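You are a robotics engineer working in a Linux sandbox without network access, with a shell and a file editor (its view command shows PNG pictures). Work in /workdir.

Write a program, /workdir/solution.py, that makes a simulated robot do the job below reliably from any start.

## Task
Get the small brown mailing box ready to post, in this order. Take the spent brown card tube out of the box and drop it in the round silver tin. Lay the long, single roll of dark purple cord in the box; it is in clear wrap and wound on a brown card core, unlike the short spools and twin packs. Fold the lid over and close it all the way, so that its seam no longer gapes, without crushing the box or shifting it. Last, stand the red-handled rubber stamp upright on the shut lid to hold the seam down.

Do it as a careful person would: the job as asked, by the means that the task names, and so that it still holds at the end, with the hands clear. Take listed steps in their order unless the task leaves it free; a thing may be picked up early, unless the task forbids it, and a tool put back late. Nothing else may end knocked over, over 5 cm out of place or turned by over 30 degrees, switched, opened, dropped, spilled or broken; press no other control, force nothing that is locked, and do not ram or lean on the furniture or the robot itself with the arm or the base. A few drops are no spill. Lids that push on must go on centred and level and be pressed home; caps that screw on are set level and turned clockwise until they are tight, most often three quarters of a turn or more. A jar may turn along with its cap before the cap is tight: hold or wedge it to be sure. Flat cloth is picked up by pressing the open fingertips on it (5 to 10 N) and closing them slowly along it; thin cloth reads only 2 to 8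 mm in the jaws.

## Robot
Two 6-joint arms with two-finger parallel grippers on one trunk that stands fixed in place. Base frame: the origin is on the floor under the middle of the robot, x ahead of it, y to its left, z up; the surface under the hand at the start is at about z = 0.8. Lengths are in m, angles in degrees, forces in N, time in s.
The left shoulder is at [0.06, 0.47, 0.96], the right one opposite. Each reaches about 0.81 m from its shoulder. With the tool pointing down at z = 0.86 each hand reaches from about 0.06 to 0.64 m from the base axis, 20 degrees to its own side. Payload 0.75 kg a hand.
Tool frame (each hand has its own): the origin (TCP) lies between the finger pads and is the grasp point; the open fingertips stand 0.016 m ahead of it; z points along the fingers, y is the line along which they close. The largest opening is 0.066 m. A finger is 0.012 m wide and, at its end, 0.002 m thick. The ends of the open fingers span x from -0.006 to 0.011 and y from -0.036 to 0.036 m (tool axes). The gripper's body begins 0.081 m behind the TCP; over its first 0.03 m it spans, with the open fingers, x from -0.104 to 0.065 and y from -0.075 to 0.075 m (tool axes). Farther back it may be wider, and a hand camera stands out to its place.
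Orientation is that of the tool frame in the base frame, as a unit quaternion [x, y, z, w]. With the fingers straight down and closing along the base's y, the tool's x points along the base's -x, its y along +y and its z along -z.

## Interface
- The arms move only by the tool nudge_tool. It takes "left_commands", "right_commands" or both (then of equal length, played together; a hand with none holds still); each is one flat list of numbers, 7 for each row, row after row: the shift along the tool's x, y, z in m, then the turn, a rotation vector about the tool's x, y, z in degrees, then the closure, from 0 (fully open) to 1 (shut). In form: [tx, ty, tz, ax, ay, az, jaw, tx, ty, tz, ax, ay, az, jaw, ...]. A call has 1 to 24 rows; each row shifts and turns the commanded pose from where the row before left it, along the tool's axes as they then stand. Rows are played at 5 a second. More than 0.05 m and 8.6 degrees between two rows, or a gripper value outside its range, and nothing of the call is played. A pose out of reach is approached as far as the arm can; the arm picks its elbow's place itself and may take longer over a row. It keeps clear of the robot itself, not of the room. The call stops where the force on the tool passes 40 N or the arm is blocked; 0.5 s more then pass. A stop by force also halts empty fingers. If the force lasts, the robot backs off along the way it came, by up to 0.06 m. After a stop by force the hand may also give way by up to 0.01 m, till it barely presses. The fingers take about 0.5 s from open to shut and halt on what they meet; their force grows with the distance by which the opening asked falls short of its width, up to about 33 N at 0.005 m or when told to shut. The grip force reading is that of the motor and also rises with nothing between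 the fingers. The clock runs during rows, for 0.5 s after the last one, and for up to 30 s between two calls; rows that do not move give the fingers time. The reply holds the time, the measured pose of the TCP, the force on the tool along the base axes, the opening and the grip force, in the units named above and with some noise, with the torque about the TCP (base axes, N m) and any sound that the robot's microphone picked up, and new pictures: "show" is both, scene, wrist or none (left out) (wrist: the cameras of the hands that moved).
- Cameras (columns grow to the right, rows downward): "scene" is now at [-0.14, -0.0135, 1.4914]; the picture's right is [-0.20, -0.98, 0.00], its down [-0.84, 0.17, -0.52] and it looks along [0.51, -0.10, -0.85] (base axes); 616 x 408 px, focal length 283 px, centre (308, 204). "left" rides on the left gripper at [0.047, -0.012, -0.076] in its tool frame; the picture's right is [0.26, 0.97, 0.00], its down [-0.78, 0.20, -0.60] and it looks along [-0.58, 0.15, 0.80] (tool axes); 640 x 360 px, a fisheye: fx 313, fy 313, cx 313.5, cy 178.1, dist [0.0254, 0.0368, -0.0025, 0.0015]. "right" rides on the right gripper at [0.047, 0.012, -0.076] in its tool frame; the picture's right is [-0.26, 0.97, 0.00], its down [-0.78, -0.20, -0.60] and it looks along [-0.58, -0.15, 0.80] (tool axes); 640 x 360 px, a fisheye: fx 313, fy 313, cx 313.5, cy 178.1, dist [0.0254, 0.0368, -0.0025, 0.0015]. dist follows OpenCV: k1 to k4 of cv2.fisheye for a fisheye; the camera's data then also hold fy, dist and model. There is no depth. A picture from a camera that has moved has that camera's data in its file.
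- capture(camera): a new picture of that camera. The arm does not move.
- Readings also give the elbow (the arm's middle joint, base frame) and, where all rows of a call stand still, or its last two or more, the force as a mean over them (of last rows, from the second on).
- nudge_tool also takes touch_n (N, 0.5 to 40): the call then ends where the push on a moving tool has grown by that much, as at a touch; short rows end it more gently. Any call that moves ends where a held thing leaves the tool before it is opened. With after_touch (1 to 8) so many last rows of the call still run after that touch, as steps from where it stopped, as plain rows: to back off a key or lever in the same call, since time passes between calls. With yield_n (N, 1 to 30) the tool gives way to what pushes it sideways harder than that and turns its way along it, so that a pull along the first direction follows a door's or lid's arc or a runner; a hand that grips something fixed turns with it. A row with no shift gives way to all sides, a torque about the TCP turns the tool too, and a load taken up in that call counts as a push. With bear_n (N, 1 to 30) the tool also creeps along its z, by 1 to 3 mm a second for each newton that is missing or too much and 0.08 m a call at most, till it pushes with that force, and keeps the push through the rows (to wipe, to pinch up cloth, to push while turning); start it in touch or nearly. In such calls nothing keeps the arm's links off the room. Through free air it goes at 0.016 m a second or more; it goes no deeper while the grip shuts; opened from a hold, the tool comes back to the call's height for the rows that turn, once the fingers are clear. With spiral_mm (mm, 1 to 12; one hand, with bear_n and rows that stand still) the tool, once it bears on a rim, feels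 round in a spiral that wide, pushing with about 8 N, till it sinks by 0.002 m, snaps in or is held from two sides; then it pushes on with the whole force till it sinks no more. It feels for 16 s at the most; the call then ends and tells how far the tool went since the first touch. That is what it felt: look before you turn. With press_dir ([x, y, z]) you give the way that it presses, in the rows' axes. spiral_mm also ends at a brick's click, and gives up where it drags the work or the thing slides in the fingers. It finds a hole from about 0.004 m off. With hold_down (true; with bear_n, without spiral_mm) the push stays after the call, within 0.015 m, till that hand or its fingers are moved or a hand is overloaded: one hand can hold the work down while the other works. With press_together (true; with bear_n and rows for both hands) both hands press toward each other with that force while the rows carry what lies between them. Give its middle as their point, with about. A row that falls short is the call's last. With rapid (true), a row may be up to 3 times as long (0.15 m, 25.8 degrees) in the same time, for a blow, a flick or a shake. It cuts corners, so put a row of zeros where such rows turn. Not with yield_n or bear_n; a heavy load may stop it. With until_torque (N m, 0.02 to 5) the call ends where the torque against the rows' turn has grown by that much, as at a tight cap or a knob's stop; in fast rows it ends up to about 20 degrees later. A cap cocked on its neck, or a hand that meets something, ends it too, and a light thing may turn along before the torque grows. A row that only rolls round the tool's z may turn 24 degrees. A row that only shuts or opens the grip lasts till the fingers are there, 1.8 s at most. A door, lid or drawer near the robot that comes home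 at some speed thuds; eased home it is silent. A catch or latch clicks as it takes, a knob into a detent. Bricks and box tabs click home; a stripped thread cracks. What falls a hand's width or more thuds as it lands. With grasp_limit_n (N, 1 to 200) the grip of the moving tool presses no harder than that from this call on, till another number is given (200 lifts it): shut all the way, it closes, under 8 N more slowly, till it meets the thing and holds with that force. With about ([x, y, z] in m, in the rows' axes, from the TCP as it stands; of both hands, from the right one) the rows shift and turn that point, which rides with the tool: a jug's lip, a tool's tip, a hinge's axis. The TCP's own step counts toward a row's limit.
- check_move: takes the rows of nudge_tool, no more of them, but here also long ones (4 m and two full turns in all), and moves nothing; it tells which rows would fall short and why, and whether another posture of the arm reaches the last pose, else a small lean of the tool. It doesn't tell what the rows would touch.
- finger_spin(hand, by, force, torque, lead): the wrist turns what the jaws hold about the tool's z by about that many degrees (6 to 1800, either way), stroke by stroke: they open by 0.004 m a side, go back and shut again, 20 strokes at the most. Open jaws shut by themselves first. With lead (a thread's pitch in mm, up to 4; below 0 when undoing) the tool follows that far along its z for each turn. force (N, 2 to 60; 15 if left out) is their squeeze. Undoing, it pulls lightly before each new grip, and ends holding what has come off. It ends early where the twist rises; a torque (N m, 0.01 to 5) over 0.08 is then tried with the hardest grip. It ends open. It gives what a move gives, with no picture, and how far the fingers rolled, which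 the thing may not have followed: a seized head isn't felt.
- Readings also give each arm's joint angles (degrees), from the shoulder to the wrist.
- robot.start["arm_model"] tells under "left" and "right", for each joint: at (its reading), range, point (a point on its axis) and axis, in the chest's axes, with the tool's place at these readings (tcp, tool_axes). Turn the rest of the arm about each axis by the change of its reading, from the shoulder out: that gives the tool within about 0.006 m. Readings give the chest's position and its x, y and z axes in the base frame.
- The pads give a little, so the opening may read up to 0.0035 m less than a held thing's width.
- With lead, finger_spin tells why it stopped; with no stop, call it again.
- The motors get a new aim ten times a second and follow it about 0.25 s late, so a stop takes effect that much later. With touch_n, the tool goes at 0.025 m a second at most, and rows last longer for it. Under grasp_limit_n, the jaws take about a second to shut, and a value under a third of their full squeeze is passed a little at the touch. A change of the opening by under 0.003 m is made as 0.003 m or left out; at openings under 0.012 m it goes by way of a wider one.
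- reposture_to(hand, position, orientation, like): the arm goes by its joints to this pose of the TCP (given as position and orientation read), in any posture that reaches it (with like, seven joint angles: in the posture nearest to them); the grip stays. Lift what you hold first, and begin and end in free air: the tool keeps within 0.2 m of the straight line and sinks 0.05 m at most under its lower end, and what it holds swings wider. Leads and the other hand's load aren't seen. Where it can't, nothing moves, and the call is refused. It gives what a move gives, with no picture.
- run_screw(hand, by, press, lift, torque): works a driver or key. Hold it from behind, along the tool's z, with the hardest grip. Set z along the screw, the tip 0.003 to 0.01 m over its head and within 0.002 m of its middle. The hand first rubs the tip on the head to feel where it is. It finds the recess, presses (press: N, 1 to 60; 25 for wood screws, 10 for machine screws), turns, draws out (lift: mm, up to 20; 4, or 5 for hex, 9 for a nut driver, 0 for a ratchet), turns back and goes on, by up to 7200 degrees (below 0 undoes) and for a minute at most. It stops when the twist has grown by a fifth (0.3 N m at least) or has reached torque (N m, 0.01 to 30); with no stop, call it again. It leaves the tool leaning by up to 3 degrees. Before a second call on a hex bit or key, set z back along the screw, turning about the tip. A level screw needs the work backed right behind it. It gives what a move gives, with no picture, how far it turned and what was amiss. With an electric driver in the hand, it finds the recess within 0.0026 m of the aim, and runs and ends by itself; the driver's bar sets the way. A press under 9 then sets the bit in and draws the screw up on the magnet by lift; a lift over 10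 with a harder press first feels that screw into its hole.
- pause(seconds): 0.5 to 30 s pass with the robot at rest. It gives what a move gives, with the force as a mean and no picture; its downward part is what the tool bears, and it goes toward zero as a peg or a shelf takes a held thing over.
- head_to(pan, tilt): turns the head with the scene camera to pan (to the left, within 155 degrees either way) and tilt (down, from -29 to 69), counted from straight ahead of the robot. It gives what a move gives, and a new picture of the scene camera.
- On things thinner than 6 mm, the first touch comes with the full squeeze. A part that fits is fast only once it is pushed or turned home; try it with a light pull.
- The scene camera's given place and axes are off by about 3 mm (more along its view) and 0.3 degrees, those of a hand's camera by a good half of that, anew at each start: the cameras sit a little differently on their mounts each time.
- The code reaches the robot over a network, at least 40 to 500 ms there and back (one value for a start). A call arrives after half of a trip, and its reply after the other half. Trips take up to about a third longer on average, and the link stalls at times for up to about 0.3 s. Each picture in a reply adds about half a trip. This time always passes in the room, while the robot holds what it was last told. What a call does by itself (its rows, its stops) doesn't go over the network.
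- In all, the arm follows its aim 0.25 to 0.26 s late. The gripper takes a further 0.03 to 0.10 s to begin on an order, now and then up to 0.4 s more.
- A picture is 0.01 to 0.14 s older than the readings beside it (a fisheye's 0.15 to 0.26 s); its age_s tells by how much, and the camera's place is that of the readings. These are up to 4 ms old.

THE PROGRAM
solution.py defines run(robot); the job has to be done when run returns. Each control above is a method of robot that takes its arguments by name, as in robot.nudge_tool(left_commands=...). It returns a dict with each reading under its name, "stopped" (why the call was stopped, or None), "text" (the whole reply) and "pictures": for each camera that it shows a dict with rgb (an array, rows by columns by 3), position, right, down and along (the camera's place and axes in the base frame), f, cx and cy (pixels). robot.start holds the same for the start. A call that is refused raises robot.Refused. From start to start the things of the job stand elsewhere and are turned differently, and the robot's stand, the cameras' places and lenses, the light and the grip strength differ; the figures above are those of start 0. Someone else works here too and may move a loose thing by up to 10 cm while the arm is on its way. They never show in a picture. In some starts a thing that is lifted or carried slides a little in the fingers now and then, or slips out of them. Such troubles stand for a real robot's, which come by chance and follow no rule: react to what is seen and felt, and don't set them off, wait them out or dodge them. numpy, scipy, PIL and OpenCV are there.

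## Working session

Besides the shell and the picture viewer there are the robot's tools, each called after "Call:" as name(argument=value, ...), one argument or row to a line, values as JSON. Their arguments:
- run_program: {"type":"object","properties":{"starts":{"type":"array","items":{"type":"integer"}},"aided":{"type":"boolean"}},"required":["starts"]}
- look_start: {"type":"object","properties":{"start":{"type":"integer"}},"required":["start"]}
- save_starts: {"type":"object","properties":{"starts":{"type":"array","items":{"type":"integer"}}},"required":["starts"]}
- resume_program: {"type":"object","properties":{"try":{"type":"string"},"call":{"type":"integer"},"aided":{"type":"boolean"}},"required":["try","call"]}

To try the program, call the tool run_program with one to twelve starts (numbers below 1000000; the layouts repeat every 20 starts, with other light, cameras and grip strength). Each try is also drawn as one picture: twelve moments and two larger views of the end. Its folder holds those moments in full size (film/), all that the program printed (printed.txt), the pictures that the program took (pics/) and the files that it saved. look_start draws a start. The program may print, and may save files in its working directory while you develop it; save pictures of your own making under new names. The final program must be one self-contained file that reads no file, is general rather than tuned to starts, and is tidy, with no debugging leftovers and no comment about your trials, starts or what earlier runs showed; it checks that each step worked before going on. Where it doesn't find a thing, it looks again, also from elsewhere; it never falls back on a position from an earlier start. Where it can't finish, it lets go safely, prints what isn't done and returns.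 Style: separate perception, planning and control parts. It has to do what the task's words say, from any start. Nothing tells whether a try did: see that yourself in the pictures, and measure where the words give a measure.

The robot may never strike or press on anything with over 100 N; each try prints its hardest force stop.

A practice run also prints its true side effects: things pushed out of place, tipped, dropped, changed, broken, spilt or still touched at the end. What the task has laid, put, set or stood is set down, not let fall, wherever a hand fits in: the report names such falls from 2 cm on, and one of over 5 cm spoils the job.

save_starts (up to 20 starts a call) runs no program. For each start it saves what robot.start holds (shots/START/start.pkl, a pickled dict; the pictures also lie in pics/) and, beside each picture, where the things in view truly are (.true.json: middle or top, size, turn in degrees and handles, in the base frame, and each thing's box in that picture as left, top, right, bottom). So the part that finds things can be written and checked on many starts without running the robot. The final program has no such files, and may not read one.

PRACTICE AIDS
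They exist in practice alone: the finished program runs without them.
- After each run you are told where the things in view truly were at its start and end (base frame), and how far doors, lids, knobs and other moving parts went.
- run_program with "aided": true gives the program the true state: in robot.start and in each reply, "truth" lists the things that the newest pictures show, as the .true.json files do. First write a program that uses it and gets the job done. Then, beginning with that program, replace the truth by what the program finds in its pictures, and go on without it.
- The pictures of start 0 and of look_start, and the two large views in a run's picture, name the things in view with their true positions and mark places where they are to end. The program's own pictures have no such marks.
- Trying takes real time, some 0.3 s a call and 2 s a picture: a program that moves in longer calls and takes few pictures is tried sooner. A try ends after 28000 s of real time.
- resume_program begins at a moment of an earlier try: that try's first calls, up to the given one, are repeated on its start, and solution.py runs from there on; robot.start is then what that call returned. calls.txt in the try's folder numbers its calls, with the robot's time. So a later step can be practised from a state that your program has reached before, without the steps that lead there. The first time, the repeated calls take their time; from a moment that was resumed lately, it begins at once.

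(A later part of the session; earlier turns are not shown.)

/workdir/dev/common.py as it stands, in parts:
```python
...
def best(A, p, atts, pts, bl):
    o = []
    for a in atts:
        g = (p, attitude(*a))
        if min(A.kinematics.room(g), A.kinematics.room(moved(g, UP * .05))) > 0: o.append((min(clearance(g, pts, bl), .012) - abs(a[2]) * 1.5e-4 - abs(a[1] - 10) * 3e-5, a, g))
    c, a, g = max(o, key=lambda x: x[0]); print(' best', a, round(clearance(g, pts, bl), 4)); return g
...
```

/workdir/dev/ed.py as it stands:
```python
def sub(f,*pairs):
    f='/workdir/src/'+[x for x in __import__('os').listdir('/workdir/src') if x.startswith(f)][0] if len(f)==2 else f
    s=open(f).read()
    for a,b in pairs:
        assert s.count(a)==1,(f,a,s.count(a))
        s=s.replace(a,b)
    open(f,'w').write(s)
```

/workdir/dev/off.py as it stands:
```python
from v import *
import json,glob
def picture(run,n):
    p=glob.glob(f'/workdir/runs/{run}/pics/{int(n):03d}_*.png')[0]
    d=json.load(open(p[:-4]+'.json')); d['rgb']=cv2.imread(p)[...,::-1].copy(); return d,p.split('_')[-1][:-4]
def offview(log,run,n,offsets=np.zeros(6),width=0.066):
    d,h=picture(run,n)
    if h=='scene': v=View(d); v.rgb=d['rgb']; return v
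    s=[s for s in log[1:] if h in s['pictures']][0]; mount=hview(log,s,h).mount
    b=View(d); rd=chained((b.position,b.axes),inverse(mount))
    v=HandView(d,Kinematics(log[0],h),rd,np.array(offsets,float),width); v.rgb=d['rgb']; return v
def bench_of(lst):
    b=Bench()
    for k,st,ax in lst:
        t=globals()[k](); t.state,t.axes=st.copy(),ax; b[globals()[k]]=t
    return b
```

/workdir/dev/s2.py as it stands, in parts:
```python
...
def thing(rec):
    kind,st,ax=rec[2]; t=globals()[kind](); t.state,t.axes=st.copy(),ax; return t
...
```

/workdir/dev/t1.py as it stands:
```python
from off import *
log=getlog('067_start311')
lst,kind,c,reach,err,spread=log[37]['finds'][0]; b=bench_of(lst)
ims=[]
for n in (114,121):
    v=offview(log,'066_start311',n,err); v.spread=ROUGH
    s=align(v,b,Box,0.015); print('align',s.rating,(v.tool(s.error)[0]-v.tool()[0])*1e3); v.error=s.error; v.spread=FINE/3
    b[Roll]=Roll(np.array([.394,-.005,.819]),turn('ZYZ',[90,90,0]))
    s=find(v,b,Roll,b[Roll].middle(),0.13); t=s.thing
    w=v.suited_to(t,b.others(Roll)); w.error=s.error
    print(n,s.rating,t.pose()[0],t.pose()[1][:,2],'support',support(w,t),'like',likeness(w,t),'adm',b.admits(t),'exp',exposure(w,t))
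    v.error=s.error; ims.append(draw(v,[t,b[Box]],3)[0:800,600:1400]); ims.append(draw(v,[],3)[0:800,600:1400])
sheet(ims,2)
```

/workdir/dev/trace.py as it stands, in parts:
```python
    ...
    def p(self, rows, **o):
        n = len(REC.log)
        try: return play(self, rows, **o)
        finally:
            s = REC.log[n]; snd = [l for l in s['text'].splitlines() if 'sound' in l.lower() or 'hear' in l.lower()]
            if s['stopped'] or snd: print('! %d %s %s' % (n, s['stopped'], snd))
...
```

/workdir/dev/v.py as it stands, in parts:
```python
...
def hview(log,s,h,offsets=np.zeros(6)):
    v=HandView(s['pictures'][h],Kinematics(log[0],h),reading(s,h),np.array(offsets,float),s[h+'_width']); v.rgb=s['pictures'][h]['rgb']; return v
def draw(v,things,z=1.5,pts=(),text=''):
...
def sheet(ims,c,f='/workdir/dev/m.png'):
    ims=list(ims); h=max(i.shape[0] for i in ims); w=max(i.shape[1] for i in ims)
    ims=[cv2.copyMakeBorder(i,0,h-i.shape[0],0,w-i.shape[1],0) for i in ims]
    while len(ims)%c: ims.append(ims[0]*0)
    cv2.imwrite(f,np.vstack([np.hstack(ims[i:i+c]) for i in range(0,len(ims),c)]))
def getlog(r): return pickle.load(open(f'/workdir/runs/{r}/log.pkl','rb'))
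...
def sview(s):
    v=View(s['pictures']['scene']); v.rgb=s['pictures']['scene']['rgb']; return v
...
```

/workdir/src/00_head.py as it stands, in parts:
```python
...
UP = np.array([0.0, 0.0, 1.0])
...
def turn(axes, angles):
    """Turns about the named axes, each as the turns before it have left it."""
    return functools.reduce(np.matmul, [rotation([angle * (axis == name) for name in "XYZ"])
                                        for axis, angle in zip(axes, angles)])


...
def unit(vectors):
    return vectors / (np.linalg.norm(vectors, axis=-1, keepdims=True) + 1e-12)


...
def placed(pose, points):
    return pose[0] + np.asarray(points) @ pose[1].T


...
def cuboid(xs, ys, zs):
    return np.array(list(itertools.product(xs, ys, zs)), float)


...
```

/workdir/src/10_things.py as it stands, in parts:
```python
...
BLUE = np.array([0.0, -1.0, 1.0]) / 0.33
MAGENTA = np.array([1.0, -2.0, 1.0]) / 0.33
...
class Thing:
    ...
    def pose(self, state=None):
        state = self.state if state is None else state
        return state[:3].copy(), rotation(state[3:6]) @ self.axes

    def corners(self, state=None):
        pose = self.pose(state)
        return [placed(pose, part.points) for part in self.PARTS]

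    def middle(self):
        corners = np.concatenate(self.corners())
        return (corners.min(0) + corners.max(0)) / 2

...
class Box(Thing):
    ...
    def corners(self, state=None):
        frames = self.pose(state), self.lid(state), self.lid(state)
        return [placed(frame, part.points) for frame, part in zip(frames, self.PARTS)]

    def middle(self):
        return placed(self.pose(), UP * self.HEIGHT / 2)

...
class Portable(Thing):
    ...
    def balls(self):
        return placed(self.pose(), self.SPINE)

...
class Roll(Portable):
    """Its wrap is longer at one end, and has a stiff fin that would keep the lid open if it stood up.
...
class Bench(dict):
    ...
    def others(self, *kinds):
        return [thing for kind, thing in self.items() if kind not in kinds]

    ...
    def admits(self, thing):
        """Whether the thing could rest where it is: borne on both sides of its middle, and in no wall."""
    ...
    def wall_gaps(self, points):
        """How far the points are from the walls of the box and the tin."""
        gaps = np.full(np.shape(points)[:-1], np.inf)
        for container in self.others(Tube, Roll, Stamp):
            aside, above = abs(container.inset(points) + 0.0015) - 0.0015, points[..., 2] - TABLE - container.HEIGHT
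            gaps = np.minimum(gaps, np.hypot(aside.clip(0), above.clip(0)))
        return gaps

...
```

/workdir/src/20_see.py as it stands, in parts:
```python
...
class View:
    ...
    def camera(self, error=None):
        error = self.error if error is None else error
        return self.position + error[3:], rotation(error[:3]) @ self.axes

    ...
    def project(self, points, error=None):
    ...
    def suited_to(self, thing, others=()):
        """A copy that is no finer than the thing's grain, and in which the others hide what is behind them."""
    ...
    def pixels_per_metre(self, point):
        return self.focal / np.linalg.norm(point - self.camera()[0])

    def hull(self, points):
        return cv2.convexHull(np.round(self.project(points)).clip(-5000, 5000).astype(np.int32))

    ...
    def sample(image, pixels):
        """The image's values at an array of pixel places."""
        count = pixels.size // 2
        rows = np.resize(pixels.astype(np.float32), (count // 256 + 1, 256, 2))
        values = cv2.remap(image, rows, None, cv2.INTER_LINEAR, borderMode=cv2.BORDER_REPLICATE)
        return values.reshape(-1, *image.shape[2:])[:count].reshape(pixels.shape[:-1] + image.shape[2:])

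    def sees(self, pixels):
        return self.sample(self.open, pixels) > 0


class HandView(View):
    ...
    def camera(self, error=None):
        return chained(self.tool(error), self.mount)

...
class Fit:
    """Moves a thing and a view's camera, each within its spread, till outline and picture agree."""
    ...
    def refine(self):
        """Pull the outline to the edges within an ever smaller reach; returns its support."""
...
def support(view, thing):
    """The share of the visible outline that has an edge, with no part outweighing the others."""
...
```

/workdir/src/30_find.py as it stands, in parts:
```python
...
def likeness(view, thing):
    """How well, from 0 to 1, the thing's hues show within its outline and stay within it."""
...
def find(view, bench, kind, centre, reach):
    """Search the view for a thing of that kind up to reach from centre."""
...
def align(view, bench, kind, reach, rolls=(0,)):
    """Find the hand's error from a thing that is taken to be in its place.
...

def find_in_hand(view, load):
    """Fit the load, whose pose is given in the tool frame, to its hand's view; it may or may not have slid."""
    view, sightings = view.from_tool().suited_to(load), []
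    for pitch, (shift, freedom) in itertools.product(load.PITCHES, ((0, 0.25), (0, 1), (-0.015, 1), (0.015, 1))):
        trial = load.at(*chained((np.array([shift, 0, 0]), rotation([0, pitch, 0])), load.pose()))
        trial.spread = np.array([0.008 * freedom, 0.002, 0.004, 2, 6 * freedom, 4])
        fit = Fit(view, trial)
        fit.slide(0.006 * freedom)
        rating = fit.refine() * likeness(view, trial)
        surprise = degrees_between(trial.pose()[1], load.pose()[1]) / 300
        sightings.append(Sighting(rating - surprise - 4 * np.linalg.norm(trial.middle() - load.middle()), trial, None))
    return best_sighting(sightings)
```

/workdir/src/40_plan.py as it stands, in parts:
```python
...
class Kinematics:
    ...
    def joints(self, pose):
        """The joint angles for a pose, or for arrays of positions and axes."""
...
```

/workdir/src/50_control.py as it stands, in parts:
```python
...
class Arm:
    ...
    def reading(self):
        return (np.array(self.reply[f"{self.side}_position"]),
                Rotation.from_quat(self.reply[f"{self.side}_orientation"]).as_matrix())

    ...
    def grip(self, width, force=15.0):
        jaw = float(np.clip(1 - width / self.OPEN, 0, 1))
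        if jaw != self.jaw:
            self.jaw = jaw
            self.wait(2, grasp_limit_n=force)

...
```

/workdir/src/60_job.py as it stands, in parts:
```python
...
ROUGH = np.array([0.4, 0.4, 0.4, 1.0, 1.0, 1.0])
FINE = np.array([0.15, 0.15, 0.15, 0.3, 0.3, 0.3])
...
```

View /workdir/dev/m.png

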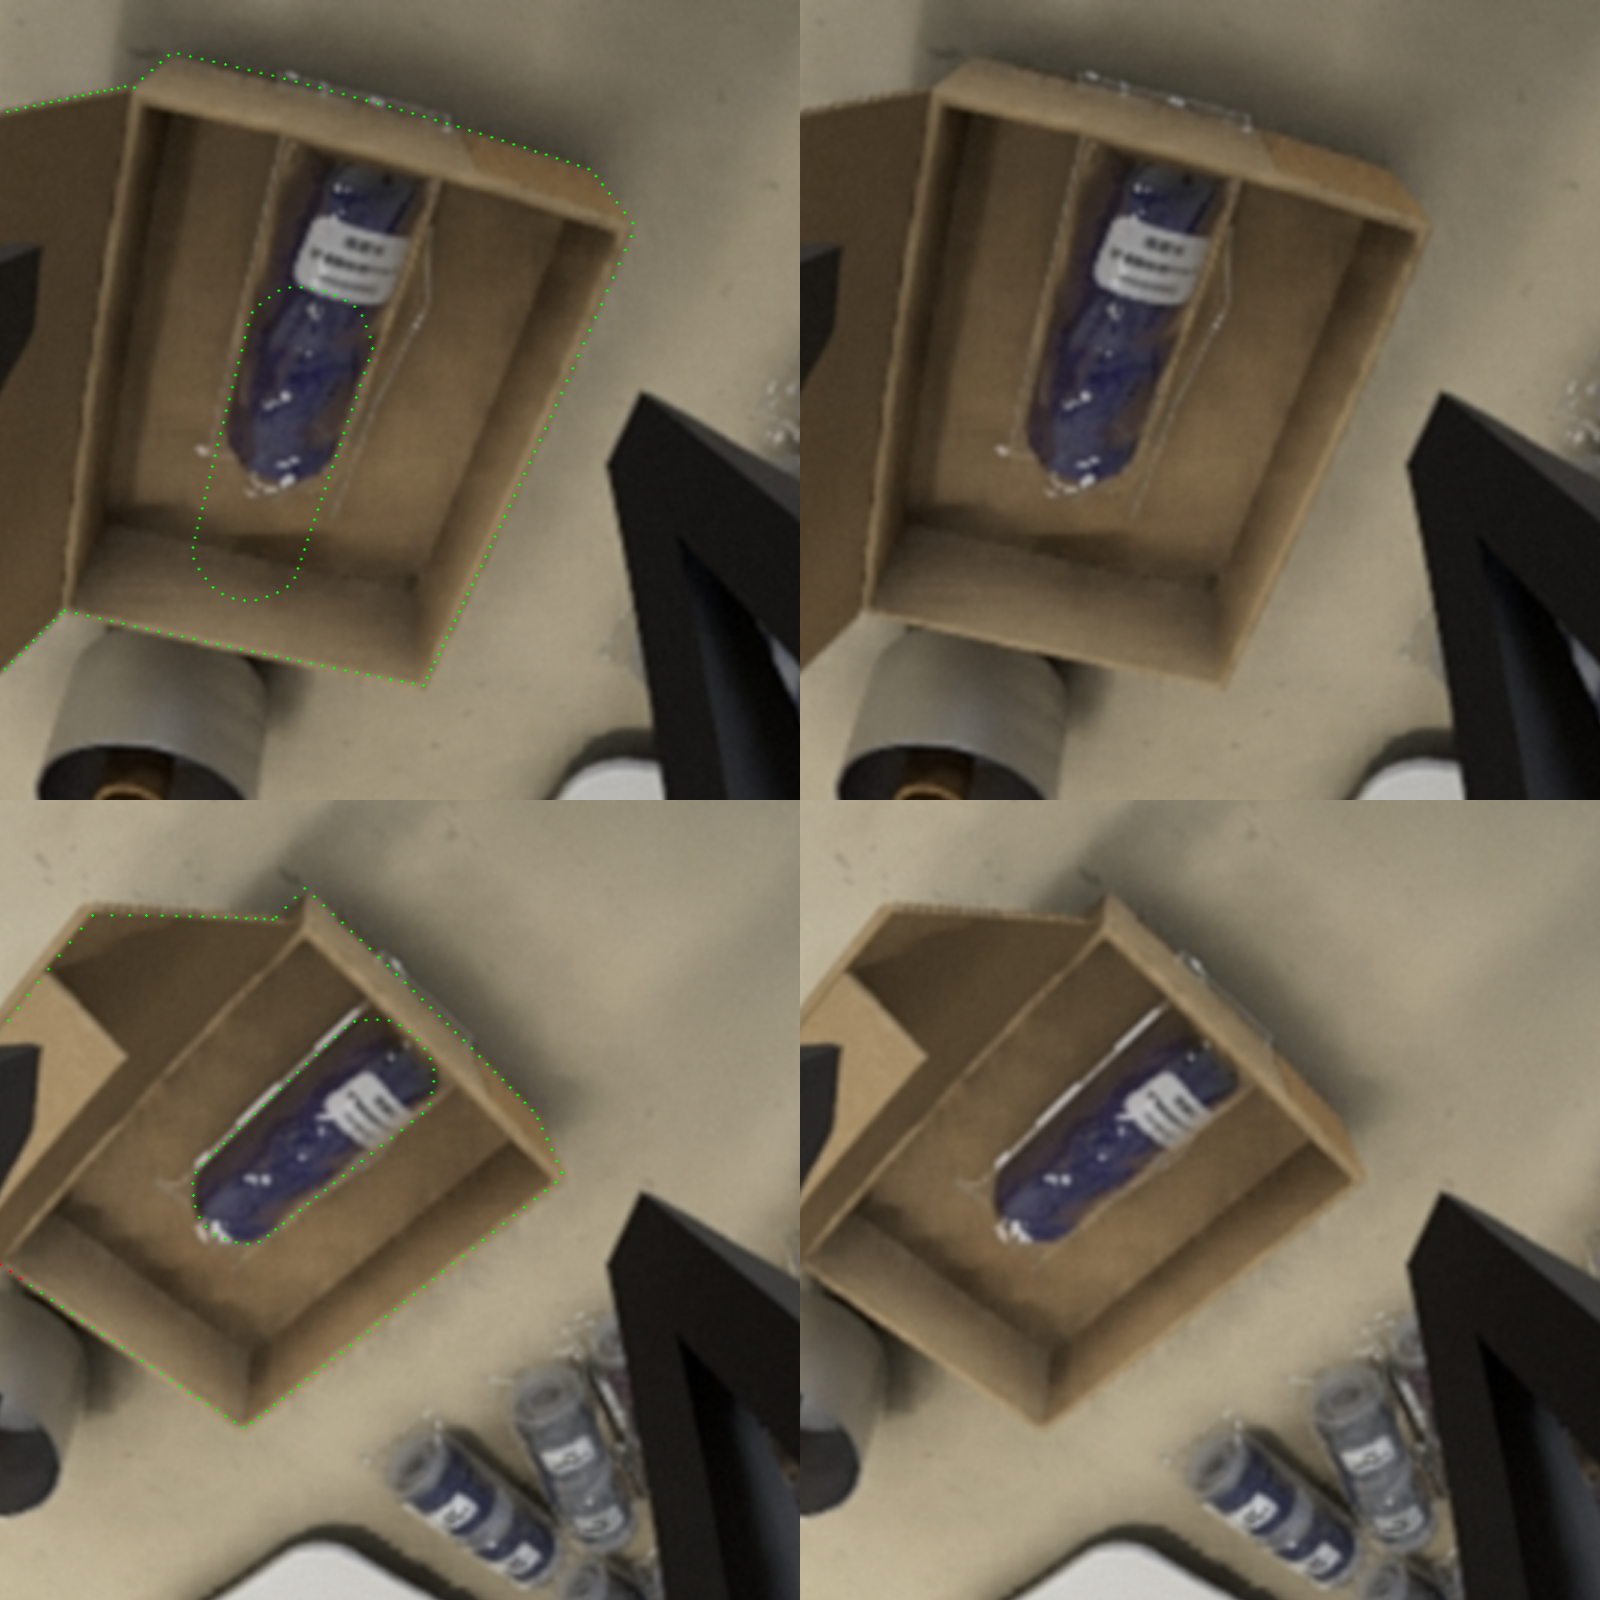

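```bash
cd /workdir/dev; cat > t2.py <<'EOF'
from off import *
log=getlog('067_start311')
lst,kind,c,reach,err,spread=log[37]['finds'][0]; b=bench_of(lst)
v=offview(log,'066_start311',114,err); v.spread=ROUGH
s=align(v,b,Box,0.015); v.error=s.error; v.spread=FINE/3
t=Roll(np.array([.393,.014,.819]),turn('ZYZ',[90,90,0])); t.spread=np.array(Roll.SPREAD)
w=v.suited_to(t,b.others(Roll)); r=Fit(w,t).refine()
print('true-ish',t.pose()[0]-b[Box].pose()[0],r,likeness(w,t),b.admits(t),(b.wall_gaps(t.balls())-t.BALL).min())
ims=[]
for n,c,reach in ((143,np.array([.39,0,.82]),1.0),(146,np.array([.527,.29,.815]),.13)):
    v=offview(log,'066_start311',n,err); v.spread=FINE if reach==1 else FINE/3
    s=find(v,b,Roll,c,reach); t=s.thing; w=v.suited_to(t,b.others(Roll)); w.error=s.error
    print(n,s.rating,t.pose()[0],t.pose()[1][:,2],'support',support(w,t),'like',likeness(w,t))
    v.error=s.error; ims.append(draw(v,[t],1.3))
sheet(ims,2)
print([ (i,round(s['left_width']*1e3,1)) for i,s in enumerate(log) if 43<i<146 and s['left_width']<.05])
EOF
python3 t2.py
```

```text
true-ish [-0.00350567  0.02137093  0.01880052] 0.9333333333333333 0.9985074626865672 False -0.003791341708667066
143 0.5648878226865046 [0.53597402 0.31468629 0.81518365] [0.05356304 0.99856431 0.00056346] support 0.8181818181818182 like 0.9977064220183486
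146 0.7321614225635871 [0.53135738 0.27716228 0.81510677] [ 0.04468423  0.99900112 -0.00028965] support 0.7878787878787878 like 0.998062015503876
[(44, 42.8), (45, 42.8), (46, 42.8), (47, 42.8), (48, 42.8), (49, 42.8), (50, 42.8), (51, 42.8), (52, 38.4), (53, 38.4), (54, 38.4), (55, 38.4), (56, 38.4), (57, 38.4), (58, 38.4), (59, 38.4), (72, 40.8), (73, 29.2), (74, 29.2), (75, 29.2), (76, 29.2), (96, 43.2), (97, 43.2), (98, 43.2), (99, 43.2), (100, 43.2), (101, 38.4), (102, 38.4), (103, 38.4), (104, 38.4), (105, 38.4), (106, 28.0), (107, 28.0), (108, 28.0), (109, 28.0), (110, 49.6), (111, 49.6), (112, 49.6), (113, 49.6), (114, 49.6), (129, 42.0), (130, 42.0), (131, 42.0), (132, 41.2), (133, 41.2), (134, 41.2), (135, 41.2), (136, 41.2), (137, 41.2), (138, 41.2), (139, 41.2), (140, 41.2), (141, 41.2), (142, 41.2), (143, 41.2), (144, 41.2)]
```

```bash
cd /workdir/dev; cat > t3.py <<'EOF'
from off import *
import os
from multiprocessing import Pool
H={'R.6':np.array([-1,0,0])/0.6,'R.5':np.array([-1,0,0])/0.5,'R.7':np.array([-1,0,0])/0.7}
base=(BLUE,MAGENTA)
def likes(w,t):
    out=[]
    for h in (None,*H.values()):
        Roll.HUES=base if h is None else base+(h,); out.append(likeness(w,t))
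    Roll.HUES=base; return out
def one(r):
    try: log=getlog(r)
    except Exception: return []
    out=[]
    for i,s in enumerate(log):
        for nm,rt,th,e in s.get('seen',[]):
            if nm=='find' and th and th[0]=='Roll' and rt>0.45 and s['pictures']:
                t=Roll(); t.state,t.axes=th[1],th[2]; h=list(s['pictures'])[0]
                try: v=sview(s) if h=='scene' else hview(log,s,h)
                except Exception: continue
                v.error=e; w=v.suited_to(t)
                out.append((r,i,h,rt,t.pose()[0],likes(w,t)))
    return out
if __name__=='__main__':
    runs=[r for r in sorted(os.listdir('/workdir/runs')) if os.path.exists(f'/workdir/runs/{r}/log.pkl') and int(r[:3])>=30]
    with Pool(8) as p: res=sum(p.map(one,runs),[])
    print(len(runs),len(res))
    res.sort(key=lambda x:x[5][3]/max(x[5][0],1e-3))
    for x in res[:22]: print(x[0],x[1],x[2],'%.2f'%x[3],x[4].round(3),np.round(x[5],2))
    log=getlog('067_start311'); lst,kind,c,reach,err,spread=log[37]['finds'][0]; b=bench_of(lst)
    for n,c,reach in ((143,np.array([.39,0,.82]),1.0),(146,np.array([.527,.29,.815]),.13)):
        v=offview(log,'066_start311',n,err); v.spread=FINE if reach==1 else FINE/3
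        s=find(v,b,Roll,c,reach); t=s.thing; w=v.suited_to(t,b.others(Roll)); w.error=s.error
        print(n,s.rating,np.round(likes(w,t),2))
EOF
nproc; time python3 t3.py
```

```text
2
107 530
031_start168 95 left 0.77 [0.376 0.101 0.819] [1.   0.84 0.96 0.72]
067_start311 150 left 0.85 [ 0.399 -0.009  0.819] [1.   0.89 0.99 0.8 ]
051_start224 58 left 0.98 [0.38  0.014 0.819] [1.   0.92 1.   0.81]
039_start169 53 left 0.86 [0.379 0.099 0.819] [1.   0.98 1.   0.84]
050_start222 106 left 0.78 [ 0.38  -0.001  0.819] [1.   0.98 1.   0.85]
044_start206 71 left 0.84 [0.375 0.006 0.819] [1.   0.99 1.   0.86]
030_start162 94 right 0.94 [0.396 0.    0.819] [0.94 0.84 0.88 0.81]
030_start160 93 left 0.71 [ 0.391 -0.013  0.819] [1.   1.   1.   0.86]
045_start217 59 left 0.87 [0.377 0.059 0.82 ] [1.   1.   1.   0.87]
051_start233 70 right 0.63 [0.373 0.009 0.821] [0.71 0.65 0.68 0.62]
051_start227 59 left 0.86 [0.38  0.015 0.819] [1.   1.   1.   0.88]
044_start203 65 left 0.77 [0.37  0.007 0.819] [1.   0.99 1.   0.89]
045_start223 71 left 0.94 [0.379 0.015 0.819] [1.  1.  1.  0.9]
031_start163 109 left 0.71 [ 0.374 -0.029  0.819] [1.  1.  1.  0.9]
045_start212 62 left 0.96 [0.381 0.003 0.819] [1.   1.   1.   0.91]
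056_start274 59 left 0.96 [0.383 0.007 0.822] [1.   1.   1.   0.91]
031_start169 129 left 0.98 [0.388 0.1   0.819] [1.   1.   1.   0.91]
039_start164 54 left 0.74 [ 0.379 -0.008  0.819] [1.   1.   1.   0.93]
056_start290 61 left 0.90 [0.373 0.1   0.819] [1.   1.   1.   0.94]
053_start243 60 left 0.86 [0.378 0.011 0.819] [1.   1.   1.   0.94]
045_start215 58 left 0.81 [0.386 0.055 0.819] [1.   1.   1.   0.94]
045_start221 60 left 0.80 [0.374 0.011 0.819] [1.   1.   1.   0.94]
143 0.5648878226865046 [1.   0.73 0.84 0.64]
146 0.7321614225635871 [1.   0.76 0.9  0.65]
real	0m9.781s
user	0m11.501s
sys	0m2.461s
```

```bash
cd /workdir/dev; cat > t4.py <<'EOF'
from off import *
import os
def feats(view,thing):
    outside = np.ones_like(view.open)
    cv2.fillConvexPoly(outside, view.hull(np.concatenate(thing.corners())), 0)
    gaps = cv2.distanceTransform(outside, cv2.DIST_L2, 3) / view.pixels_per_metre(thing.middle())
    zi=(gaps<0.001)&(view.open>0); zo=(0.003 < gaps) & (gaps < 0.022)&(view.open>0)
    inner,outer=view.logs[zi],view.logs[zo]
    around = np.median(outer[outer.sum(1) >= np.median(outer.sum(1))], axis=0)
    d=inner-around; k=(d@np.transpose(thing.HUES)).min(1)>0.75
    if k.sum()<5: return np.zeros(7)
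    px=np.argwhere(zi); ax=np.linalg.svd(px-px.mean(0),full_matrices=False)[2][0]; a=px@ax
    span=np.ptp(np.percentile(a[k],[1,99]))/np.ptp(np.percentile(a,[1,99]))
    return np.r_[np.median(d[k],0),k.mean(),span,a[k].std()/a.std(),np.median(inner[k].sum(1))/3]
res=[]
runs=[r for r in sorted(os.listdir('/workdir/runs')) if os.path.exists(f'/workdir/runs/{r}/log.pkl') and int(r[:3])>=30]
for r in runs:
    log=getlog(r)
    for i,s in enumerate(log):
        for nm,rt,th,e in s.get('seen',[]):
            if nm=='find' and th and th[0]=='Roll' and rt>0.5 and s['pictures']:
                t=Roll(); t.state,t.axes=th[1],th[2]; h=list(s['pictures'])[0]
                v=sview(s) if h=='scene' else hview(log,s,h)
                v.error=e; w=v.suited_to(t); res.append((r,i,h,rt,t.pose()[0],feats(w,t)))
pickle.dump(res,open('t4.pkl','wb'))
for name,sel in (('scene',lambda x:x[2]=='scene'),('bench',lambda x:x[2]!='scene' and x[4][2]<.817),('box',lambda x:x[2]!='scene' and x[4][2]>=.817)):
    F=np.array([x[5] for x in res if sel(x)]); print(name,len(F)); print(np.percentile(F,[0,2,10,50,90,98,100],axis=0).round(2))
res.sort(key=lambda x:x[5][4])
for x in res[:10]: print(x[0],x[1],x[2],'%.2f'%x[3],x[4].round(3),x[5].round(2))
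log=getlog('067_start311'); lst,kind,c,reach,err,spread=log[37]['finds'][0]; b=bench_of(lst)
for n,c,reach in ((143,np.array([.39,0,.82]),1.0),(146,np.array([.527,.29,.815]),.13),(160,np.array([.5,.29,.815]),.13)):
    v=offview(log,'066_start311',n,err); v.spread=FINE if reach==1 else FINE/3
    s=find(v,b,Roll,c,reach); t=s.thing; w=v.suited_to(t,b.others(Roll)); w.error=s.error
    print(n,round(s.rating,2),feats(w,t).round(2))
EOF
time python3 t4.py
```

```text
scene 128
[[-1.03 -1.03 -0.66  0.21  0.61  0.53  4.21]
 [-1.02 -1.03 -0.63  0.21  0.61  0.55  4.21]
 [-0.97 -0.99 -0.61  0.24  0.65  0.63  4.29]
 [-0.93 -0.95 -0.58  0.3   0.68  0.69  4.43]
 [-0.88 -0.89 -0.54  0.36  0.72  0.75  4.58]
 [-0.85 -0.86 -0.51  0.46  0.76  0.79  4.72]
 [-0.78 -0.77 -0.44  0.52  0.85  0.88  4.76]]
bench 292
[[-1.18 -1.17 -0.76  0.2   0.53  0.48  4.  ]
 [-1.15 -1.15 -0.71  0.35  0.83  0.8   4.13]
 [-1.11 -1.11 -0.69  0.46  0.88  0.9   4.19]
 [-1.04 -1.03 -0.63  0.5   0.9   0.95  4.31]
 [-0.97 -0.96 -0.56  0.58  0.92  0.97  4.45]
 [-0.91 -0.91 -0.47  0.7   0.94  1.    4.54]
 [-0.69 -0.64 -0.3   0.75  1.    1.02  4.69]]
box 108
[[-1.02 -1.03 -0.68  0.12  0.55  0.52  3.99]
 [-1.02 -1.   -0.51  0.33  0.76  0.77  4.07]
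 [-0.73 -0.64 -0.12  0.44  0.83  0.84  4.2 ]
 [-0.64 -0.55 -0.05  0.54  0.87  0.89  4.35]
 [-0.57 -0.49  0.01  0.67  0.91  0.93  4.55]
 [-0.49 -0.4   0.06  0.72  0.94  0.98  4.62]
 [-0.44 -0.34  0.12  0.74  0.94  1.04  4.66]]
050_start222 43 left 0.61 [0.392 0.083 0.815] [-0.69 -0.64 -0.3   0.2   0.53  0.48  4.29]
051_start233 70 right 0.63 [0.373 0.009 0.821] [-0.48 -0.38 -0.    0.12  0.55  0.52  4.07]
031_start164 3 scene 0.76 [0.419 0.169 0.815] [-0.85 -0.86 -0.53  0.22  0.61  0.53  4.43]
039_start167 3 scene 0.83 [0.431 0.169 0.815] [-0.89 -0.91 -0.54  0.21  0.61  0.53  4.4 ]
031_start167 3 scene 0.79 [0.431 0.169 0.815] [-0.89 -0.9  -0.55  0.21  0.61  0.56  4.39]
040_start167 3 scene 0.79 [0.431 0.169 0.815] [-0.89 -0.9  -0.55  0.21  0.61  0.56  4.39]
045_start220 3 scene 0.74 [0.421 0.169 0.815] [-0.89 -0.89 -0.56  0.21  0.61  0.56  4.5 ]
043_start167 3 scene 0.77 [0.431 0.169 0.815] [-0.85 -0.86 -0.53  0.22  0.62  0.56  4.43]
044_start207 3 scene 0.82 [0.436 0.164 0.815] [-0.86 -0.89 -0.53  0.24  0.62  0.54  4.62]
040_start164 3 scene 0.82 [0.419 0.169 0.815] [-0.87 -0.89 -0.54  0.22  0.63  0.59  4.41]
143 0.56 [-0.39 -0.46 -0.01  0.49  0.98  0.95  4.7 ]
146 0.73 [-0.4  -0.47 -0.02  0.58  0.97  1.01  4.67]
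160 0.4 [-0.32 -0.37  0.11  0.24  0.65  0.47  4.78]
real	0m10.458s
user	0m10.143s
sys	0m0.416s
```

View /workdir/dev/m.png

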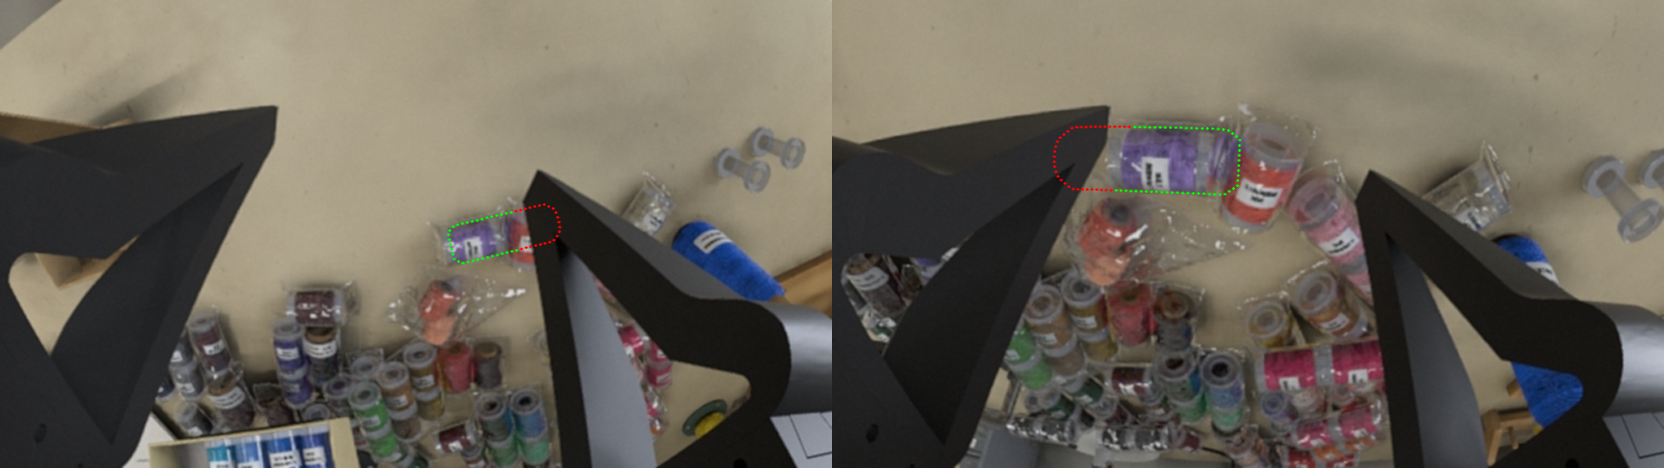

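```bash
cd /workdir/dev; cat ed.py; cat > e1.py <<'EOF'
from ed import sub
sub('10',
("""    HUES = ()             # tones that its first part must show against what lies around it
""","""    HUES = ()             # tones that its first part must show against what lies around it
    DARKNESS = -np.inf    # and how much darker than the bench it must be there, as a logarithm
"""),
("""    SPINE, BALL = (), 0.0115          # the middles and the radius of balls that fill it
""","""    SPINE, BALL = (), 0.0115          # the middles and the radius of balls that fill it
    SOLID = slice(None)   # those of the balls that no wall can be in
"""),
("""    HUES = (BLUE, MAGENTA)
""","""    HUES, DARKNESS = (BLUE, MAGENTA), 0.7
"""),
("""    SPINE = np.outer(np.linspace(-0.038, 0.038, 17), UP)
""","""    SPINE, SOLID = np.outer(np.linspace(-0.038, 0.038, 17), UP), slice(2, -2)
"""),
("return gaps.min() > -0.003 and","return gaps[thing.SOLID].min() > -0.003 and"))
sub('30',
("""    inner, outer = (((logs - around) @ np.transpose(thing.HUES)).min(1).clip(0, 1) for logs in (inner, outer))
""","""    palest = np.percentile(view.logs[..., 0], 80) - thing.DARKNESS
    inner, outer = (((logs - around) @ np.transpose(thing.HUES)).min(1).clip(0, 1) * (logs[:, 0] < palest)
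                    for logs in (inner, outer))
"""))
EOF
python3 e1.py; cat lib.py; cat > t5.py <<'EOF'
from off import *
import os
res=[]
def likes(w,t):
    out=[]
    for d in (-np.inf,0.6,0.7,0.8,0.9):
        Roll.DARKNESS=d; out.append(likeness(w,t))
    Roll.DARKNESS=0.7; return np.array(out)
runs=[r for r in sorted(os.listdir('/workdir/runs')) if os.path.exists(f'/workdir/runs/{r}/log.pkl') and int(r[:3])>=30]
for r in runs:
    log=getlog(r)
    for i,s in enumerate(log):
        for nm,rt,th,e in s.get('seen',[]):
            if nm=='find' and th and th[0]=='Roll' and rt>0.5 and s['pictures']:
                t=Roll(); t.state,t.axes=th[1],th[2]; h=list(s['pictures'])[0]
                v=sview(s) if h=='scene' else hview(log,s,h)
                v.error=e; w=v.suited_to(t); res.append((r,i,h,rt,t.pose()[0],likes(w,t)))
res.sort(key=lambda x:(x[5][2]+x[5][3]+x[5][4])/x[5][0])
for x in res[:14]: print(x[0],x[1],x[2],'%.2f'%x[3],x[4].round(3),x[5].round(2))
log=getlog('067_start311'); lst,kind,c,reach,err,spread=log[37]['finds'][0]; b=bench_of(lst)
for n,c,reach in ((143,np.array([.39,0,.82]),1.0),(146,np.array([.527,.29,.815]),.13)):
    v=offview(log,'066_start311',n,err); v.spread=FINE if reach==1 else FINE/3
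    Roll.DARKNESS=-np.inf; s=find(v,b,Roll,c,reach); t=s.thing; w=v.suited_to(t,b.others(Roll)); w.error=s.error
    print(n,round(s.rating,2),likes(w,t).round(2),find(v,b,Roll,c,reach).rating)
EOF
time python3 t5.py; python3 t1.py
```

```text
def sub(f,*pairs):
    f='/workdir/src/'+[x for x in __import__('os').listdir('/workdir/src') if x.startswith(f)][0] if len(f)==2 else f
    s=open(f).read()
    for a,b in pairs:
        assert s.count(a)==1,(f,a,s.count(a))
        s=s.replace(a,b)
    open(f,'w').write(s)
import glob
def load(*names):
    src=''.join(open(f).read() for f in sorted(glob.glob('/workdir/src/*.py')) if not names or f.split('/')[-1][:2] in names)
    g={}; exec(compile(src,'solution_src','exec'),g); return g
040_start189 3 scene 0.71 [0.433 0.273 0.815] [0.84 0.78 0.   0.   0.  ]
039_start164 3 scene 0.84 [0.419 0.169 0.815] [0.94 0.87 0.73 0.   0.  ]
043_start164 3 scene 0.84 [0.419 0.169 0.815] [0.94 0.87 0.73 0.   0.  ]
031_start164 3 scene 0.76 [0.419 0.169 0.815] [0.91 0.86 0.72 0.   0.  ]
040_start164 3 scene 0.82 [0.419 0.169 0.815] [0.97 0.92 0.81 0.   0.  ]
044_start205 3 scene 0.76 [0.433 0.261 0.815] [0.89 0.85 0.77 0.   0.  ]
046_start205 3 scene 0.76 [0.433 0.261 0.815] [0.89 0.85 0.77 0.   0.  ]
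045_start220 3 scene 0.74 [0.421 0.169 0.815] [0.84 0.78 0.73 0.   0.  ]
065_start205 3 scene 0.76 [0.433 0.261 0.815] [0.89 0.86 0.77 0.   0.  ]
030_start175 50 scene 0.87 [0.422 0.193 0.815] [0.97 0.97 0.87 0.   0.  ]
043_start167 3 scene 0.77 [0.431 0.169 0.815] [0.88 0.83 0.79 0.   0.  ]
044_start207 3 scene 0.82 [0.436 0.164 0.815] [0.97 0.93 0.87 0.   0.  ]
053_start239 3 scene 0.87 [0.432 0.224 0.815] [0.98 0.98 0.9  0.   0.  ]
051_start225 3 scene 0.72 [0.434 0.277 0.815] [0.85 0.81 0.78 0.   0.  ]
143 0.56 [1. 0. 0. 0. 0.] -0.07210244714718017
146 0.73 [1. 0. 0. 0. 0.] -0.06916391585067184
align 0.8488780751554473 [-0.88114514  0.45492623 -0.96374809]
114 0.9288789972389596 [0.39069359 0.01396027 0.8189069 ] [0.00683889 0.99997545 0.0015236 ] support 0.9333333333333333 like 0.9982486865148862 adm True exp 0.8490566037735849
align 0.8101411516979246 [-1.35300843  1.03918302 -0.09788161]
121 0.9113965509424303 [0.39245576 0.01394494 0.81900798] [0.01303924 0.99991401 0.00139315] support 0.8936170212765957 like 0.9985272459499264 adm True exp 0.8703703703703703
real	0m17.983s
user	0m17.276s
sys	0m0.690s
```

```bash
cd /workdir/dev; cat > t6.py <<'EOF'
from off import *
import os
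def dark(view,pts,mid):
    outside = np.ones_like(view.open); cv2.fillConvexPoly(outside, view.hull(pts), 0)
    gaps = cv2.distanceTransform(outside, cv2.DIST_L2, 3) / view.pixels_per_metre(mid)
    inner,outer=(view.logs[z&(view.open>0)] for z in (gaps<0.001,(0.003<gaps)&(gaps<0.022)))
    if min(len(inner),len(outer))<10 or len(inner)<.7*(gaps<.001).sum(): return None
    around = np.median(outer[outer.sum(1) >= np.median(outer.sum(1))], axis=0)
    k=((inner-around)@np.transpose(Roll.HUES)).min(1)>0.6
    if k.mean()<.15: return None
    r=np.percentile(np.where(k,inner[:,0],9),15)
    return [np.percentile(view.logs[...,0],p)-r for p in (80,90,95)]
T={'scene':[],'hand':[]}; L={'scene':[],'hand':[]}
runs=[r for r in sorted(os.listdir('/workdir/runs')) if os.path.exists(f'/workdir/runs/{r}/log.pkl') and int(r[:3])>=30]
for r in runs:
    log=getlog(r); lay=int(r.split('start')[1])%20; yb=.1 if lay in (5,8,9,10) else .05 if lay in (15,17,18,19) else 0
    for i,s in enumerate(log):
        for nm,rt,th,e in s.get('seen',[]):
            if nm=='find' and th and th[0]=='Roll' and rt>0.5 and s['pictures']:
                t=Roll(); t.state,t.axes=th[1],th[2]; h=list(s['pictures'])[0]
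                v=sview(s) if h=='scene' else hview(log,s,h)
                v.error=e; w=v.suited_to(t); key='scene' if h=='scene' else 'hand'
                d=dark(w,np.concatenate(t.corners()),t.middle())
                if d: T[key].append(d)
                c=np.array([.52,.283+yb,.814]); t=Roll(c,turn('ZYZ',[90,90,0])); w=v.suited_to(t)
                if w.sees(w.project(c[None]))[0]:
                    d=dark(w,c+cuboid((-.013,.013),(-.025,.025),(-.005,.012)),c)
                    if d: L[key].append(d)
for k in T:
    for n,D in (('roll',T),('lilac',L)):
        if D[k]: print(k,n,len(D[k])); print(np.percentile(D[k],[0,2,50,98,100],axis=0).T.round(2))
EOF
time python3 t6.py
```

```text
scene roll 128
[[0.68 0.71 0.88 1.06 1.15]
 [0.83 0.87 1.01 1.15 1.24]
 [0.83 0.88 1.07 1.21 1.29]]
scene lilac 128
[[0.24 0.27 0.44 0.59 0.62]
 [0.42 0.44 0.57 0.69 0.77]
 [0.43 0.46 0.62 0.75 0.83]]
hand roll 384
[[0.82 0.93 1.11 1.24 1.27]
 [0.92 1.04 1.17 1.32 1.39]
 [0.93 1.07 1.2  1.36 1.5 ]]
hand lilac 35
[[0.33 0.35 0.55 0.74 0.74]
 [0.43 0.43 0.64 0.8  0.82]
 [0.47 0.47 0.69 0.86 0.87]]
real	0m6.752s
user	0m6.195s
sys	0m0.762s
```

```bash
cd /workdir/dev; python3 - <<'EOF'
from ed import sub
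sub('10',("HUES, DARKNESS = (BLUE, MAGENTA), 0.7","HUES, DARKNESS = (BLUE, MAGENTA), 0.75"))
sub('30',("np.percentile(view.logs[..., 0], 80)","np.percentile(view.logs[..., 0], 90)"))
EOF
sed -i 's/(-np.inf,0.6,0.7,0.8,0.9)/(-np.inf,0.7,0.75,0.78,0.8)/; s/Roll.DARKNESS=0.7;/Roll.DARKNESS=0.75;/; s/res\[:14\]/res[:8]/' t5.py; python3 t5.py; sed -n 150,260p ../src/40_plan.py
```

```text
031_start168 68 scene 0.85 [0.4   0.28  0.815] [0.92 0.9  0.81 0.78 0.75]
045_start220 3 scene 0.74 [0.421 0.169 0.815] [0.84 0.84 0.82 0.75 0.75]
043_start167 3 scene 0.77 [0.431 0.169 0.815] [0.88 0.83 0.81 0.81 0.81]
040_start189 3 scene 0.71 [0.433 0.273 0.815] [0.84 0.83 0.79 0.78 0.77]
043_start164 3 scene 0.84 [0.419 0.169 0.815] [0.94 0.89 0.89 0.87 0.86]
039_start164 3 scene 0.84 [0.419 0.169 0.815] [0.94 0.89 0.89 0.87 0.86]
044_start207 3 scene 0.82 [0.436 0.164 0.815] [0.97 0.97 0.93 0.9  0.88]
040_start164 3 scene 0.82 [0.419 0.169 0.815] [0.97 0.97 0.92 0.92 0.92]
143 0.56 [1. 0. 0. 0. 0.] -0.08243017842420564
146 0.73 [1. 0. 0. 0. 0.] -0.06916391585067184
    for column in costs:
        sums = np.cumsum(column)
        options = totals[:, None] + abs(sums - sums[:, None]) + column[np.minimum.outer(levels, levels)]
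        totals = options.min(0)
        entries.append(options.argmin(0))
    cells, level = [], 0
    for station in reversed(range(len(costs))):
        entry = entries[station][level]
        cells += [(station, passed) for passed in np.linspace(level, entry, abs(entry - level) + 1, dtype=int)]
        level = entry
    return cells[::-1]


def viewpoint(arm, bench, point, tool, distance):
    """A pose, with axes near the given ones, whose camera looks at the point from that far; or None."""
    tools = np.concatenate([[tool], ATTITUDES[(ANGLES[:, 2] == 0) & (ANGLES[:, 1] > -20)]])
    positions = point - tools @ (EYE + distance * GAZE)
    turns = np.degrees(Rotation.from_matrix(tools @ tool.T).magnitude())
    flatness = np.degrees(np.arccos(-(tools @ GAZE)[:, 2]))
    costs = arm.kinematics.strain((positions, tools)) + turns / 10 + (flatness - 46).clip(0) / 4
    points, room = hand_points(arm.OPEN, arm.load), Room(bench.blocks(type(arm.load)))
    screens = bench[Box].blocks() if Box in bench else []

    def surcharge(index):
        pose = positions[index], tools[index]
        return room.risk([pose], points, 0.03) + 15 * screened(placed(pose, EYE), point[None], screens)[0]

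    return next(((positions[index], tools[index]) for _, index in ranked(costs, surcharge, 50)), None)


def heading(tool):
    """The yaw of the tool's attitude."""
    return bearing(-tool[:, 0])


def lowest_tip(tools, width):
    """How far the lower fingertip is above the TCP."""
    return (tools[..., 2, :] @ cuboid((-0.002, 0.007), (-width / 2, width / 2), [0.017]).T).min(-1)


def backed(pose, distance):
    return moved(pose, -distance * pose[1][..., 2])


def in_hand(grasp, thing):
    """The thing in the tool frame, as the closing fingers will centre and turn it."""
    position, axes = chained(inverse(grasp), thing.pose())
    centre = placed((position, axes), thing.centre()) * [1, 0, 1]
    axes = swing(axes[:, 2], unit(axes[:, 2] * [1, 0, 1])) @ axes
    return thing.at(centre - axes @ thing.centre(), axes)


def plan_grasps(arm, bench, room, thing, count):
    """The cheapest poses in which to close the fingers on the thing, as (cost, pose)."""
    axis, handle = thing.pose()[1][:, 2], placed(thing.pose(), thing.handle())
    tools = turn("Z", [bearing(axis) * (abs(axis[2]) < 0.9)]) @ ATTITUDES
    square = abs(tools[:, :, 1] @ axis) < np.sin(np.radians(thing.SKEW))
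    tools, oddness = (np.repeat(values[square], len(thing.GRIPS), 0) for values in (tools, ODDNESS))
    along, beside, short = np.resize(thing.GRIPS, (len(tools), 3)).T[..., None]
    poses = handle + along * axis + beside * tools[:, :, 1] - short * tools[:, :, 2], tools
    costs = (oddness + (250 * abs(along) + 550 * abs(beside) + 250 * short).ravel()
             + arm.kinematics.strain(poses, backed(poses, HOVER), moved(poses, 0.05 * UP)))
    opening = bench.opening(thing)
    costs[poses[0][:, 2] + lowest_tip(tools, opening) < bench.floor(handle, type(thing)) + 0.001] = np.inf
    points, between_tips = hand_points(opening), cuboid((-0.002, 0.007), np.arange(-0.5, 0.5, 0.04) * opening, [0.017])

    def surcharge(index):
        pose = poses[0][index], tools[index]
        if room.clearance(pose, between_tips) < 0.001:
            return np.inf
        return room.risk([pose, backed(pose, HOVER / 2), backed(pose, HOVER), moved(pose, 0.03 * UP)], points)

    return [(cost, (poses[0][index], tools[index])) for cost, index in ranked(costs, surcharge, 30, count)]


def over_rim(release, load, goal):
    """The pose over the release in which the load hangs clear of the goal's rim."""
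    bottom = placed(release, np.concatenate(load.corners()))[:, 2].min()
    return moved(release, goal.exit * (goal.rim + HEADROOM - bottom))


def plan_release(arm, room, load, goal, width, near=None):
    """The cheapest pose, if possible with axes near the given ones, in which to let go of the load."""
    tools, costs = ATTITUDES, ODDNESS
    if near is not None:
        tools = np.concatenate([[near], tools])
        costs = np.r_[0, costs] / 2 + np.degrees(Rotation.from_matrix(tools @ near.T).magnitude()) / 5
    if goal.ways is not None:
        axes = tools @ load.pose()[1][:, 2]
        wanted = goal.ways[(axes @ goal.ways.T).argmax(1)]
        close = (axes * wanted).sum(1) > np.cos(np.radians(10))
        tools, costs = (swing(axes, wanted) @ tools)[close], costs[close]
    bottoms = np.minimum((tools[:, 2] @ np.concatenate(load.corners()).T).min(1), lowest_tip(tools, width) - 0.001)
    outline = tools[:, :2] @ np.concatenate([block_corners(block) for block in load.blocks()]).T
    positions = goal.spot - np.c_[(outline.min(2) + outline.max(2)) / 2, bottoms]
    positions = np.concatenate([positions + shift for shift in goal.shifts])
    tools = np.concatenate([tools] * len(goal.shifts))
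    rise = goal.exit * (goal.rim + HEADROOM - goal.spot[2])
    costs = (np.concatenate([costs + shift @ shift / 0.012 ** 2 for shift in goal.shifts])
             + arm.kinematics.strain((positions, tools), (positions + rise, tools)))
    points = hand_points(width + load.SLACK)

    def surcharge(index):
        return room.risk([(positions[index] + rise * share, tools[index]) for share in (0, 0.3, 0.6, 1)], points)

    return next(((cost, (positions[index], tools[index])) for cost, index in ranked(costs, surcharge, 30)),
                (np.inf, None))


def plan_holds(arms, bench, room, thing):
    """The cheapest grasps of all arms, as (cost, arm, pose)."""
```

```bash
cd /workdir/dev; cat > t7.py <<'EOF'
from off import *
import os
PH=np.arange(-90,91,2.)
def profile(v,t):
    pos,axis=t.pose()[0],t.pose()[1][:,2]; best=None
    for end in (axis,-axis):
        side=unit(np.cross(end,UP)); ax=np.c_[np.cross(side,end),side,end]
        pts=np.array([[[Roll.RADIUS*np.cos(np.radians(p)),Roll.RADIUS*np.sin(np.radians(p)),z] for z in np.arange(.014,.0295,.001)] for p in PH])
        px=v.project(placed((pos,ax),pts)); g=np.percentile(v.sample(v.logs,px)[...,1],65,axis=1)
        px2=v.project(placed((pos,ax),pts*[1,1,-1])); c=np.median(v.sample(v.logs,px2)[30:60,:,1])
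        sc=np.mean(g[40:60])-c
        if best is None or sc>best[0]: best=(sc,g-c,ax)
    sc,g,ax=best
    if sc<.4: return None
    top=np.percentile(g[40:60],70); i=55
    while i>0 and g[i]>top*.6: i-=1
    e=unit(v.camera()[0]-pos)@ax
    return PH[i]+2*(top*.6-g[i])/(g[i+1]-g[i]+1e-9),ax,np.degrees(np.arctan2(e[1],e[0]))
out=[]
runs=[r for r in sorted(os.listdir('/workdir/runs')) if os.path.exists(f'/workdir/runs/{r}/log.pkl') and int(r[:3])>=44]
for r in runs:
    log=getlog(r); last={}
    for i,s in enumerate(log):
        for nm,rt,th,e in s.get('seen',[]):
            if th and th[0]=='Roll' and rt>0.5 and s['pictures'] and 'scene' not in s['pictures'] and nm!='find_in_hand':
                t=Roll(); t.state,t.axes=th[1],th[2]; h=list(s['pictures'])[0]
                v=hview(log,s,h); v.error=e; last[nm]=(i,h,profile(v,t),v)
        kw=s['call'][1]
        if kw.get('grasp_limit_n')==28 and 'align' in last and 'find' in last and last['find'][2] and last['align'][2] and i-last['align'][0]<8:
            h=last['align'][1]; v=last['align'][3]; K=v.kinematics
            tool=K.pose(K.joints(reading(s,h))+v.error)[1]; fin=last['find'][2][1][:,1]
            ws=[]
            for q in log[i:]:
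                if ws and 'grasp_limit_n' in q['call'][1]: break
                ws.append(q[h+'_width']*1e3)
            out.append((r,i,last['find'][2][0],last['find'][2][2],last['align'][2][0],-np.degrees(np.arcsin(tool[:,2]@fin)),ws[0],min(ws),len(ws)))
pickle.dump(out,open('t7.pkl','wb'))
import matplotlib; matplotlib.use('Agg'); import matplotlib.pyplot as P
A=np.array([o[2:] for o in out]); tw=A[:,5]<A[:,4]-2.5; print(len(A),tw.sum())
f,a=P.subplots(1,3,figsize=(15,5))
for k,(x,y,xl,yl) in enumerate(((A[:,0],A[:,2],'edge inspect','edge hover'),(A[:,0]-A[:,3],A[:,4],'edge inspect - tilt','width'),(A[:,2]-A[:,3],A[:,4],'edge hover - tilt','width'))):
    a[k].scatter(x,y,c=A[:,3],cmap='coolwarm',s=18); a[k].scatter(x[tw],y[tw],marker='x',c='k'); a[k].set_xlabel(xl); a[k].set_ylabel(yl)
P.tight_layout(); P.savefig('m.png',dpi=90)
for o,t in zip(out,tw):
    if t or o[6]<36: print(o[0],o[1],np.round(o[2:],1))
EOF
time python3 t7.py
```

```text
Traceback (most recent call last):
  File "/workdir/dev/t7.py", line 38, in <module>
    import matplotlib; matplotlib.use('Agg'); import matplotlib.pyplot as P
    ^^^^^^^^^^^^^^^^^
ModuleNotFoundError: No module named 'matplotlib'

real	0m7.231s
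user	0m7.113s
sys	0m0.268s
```

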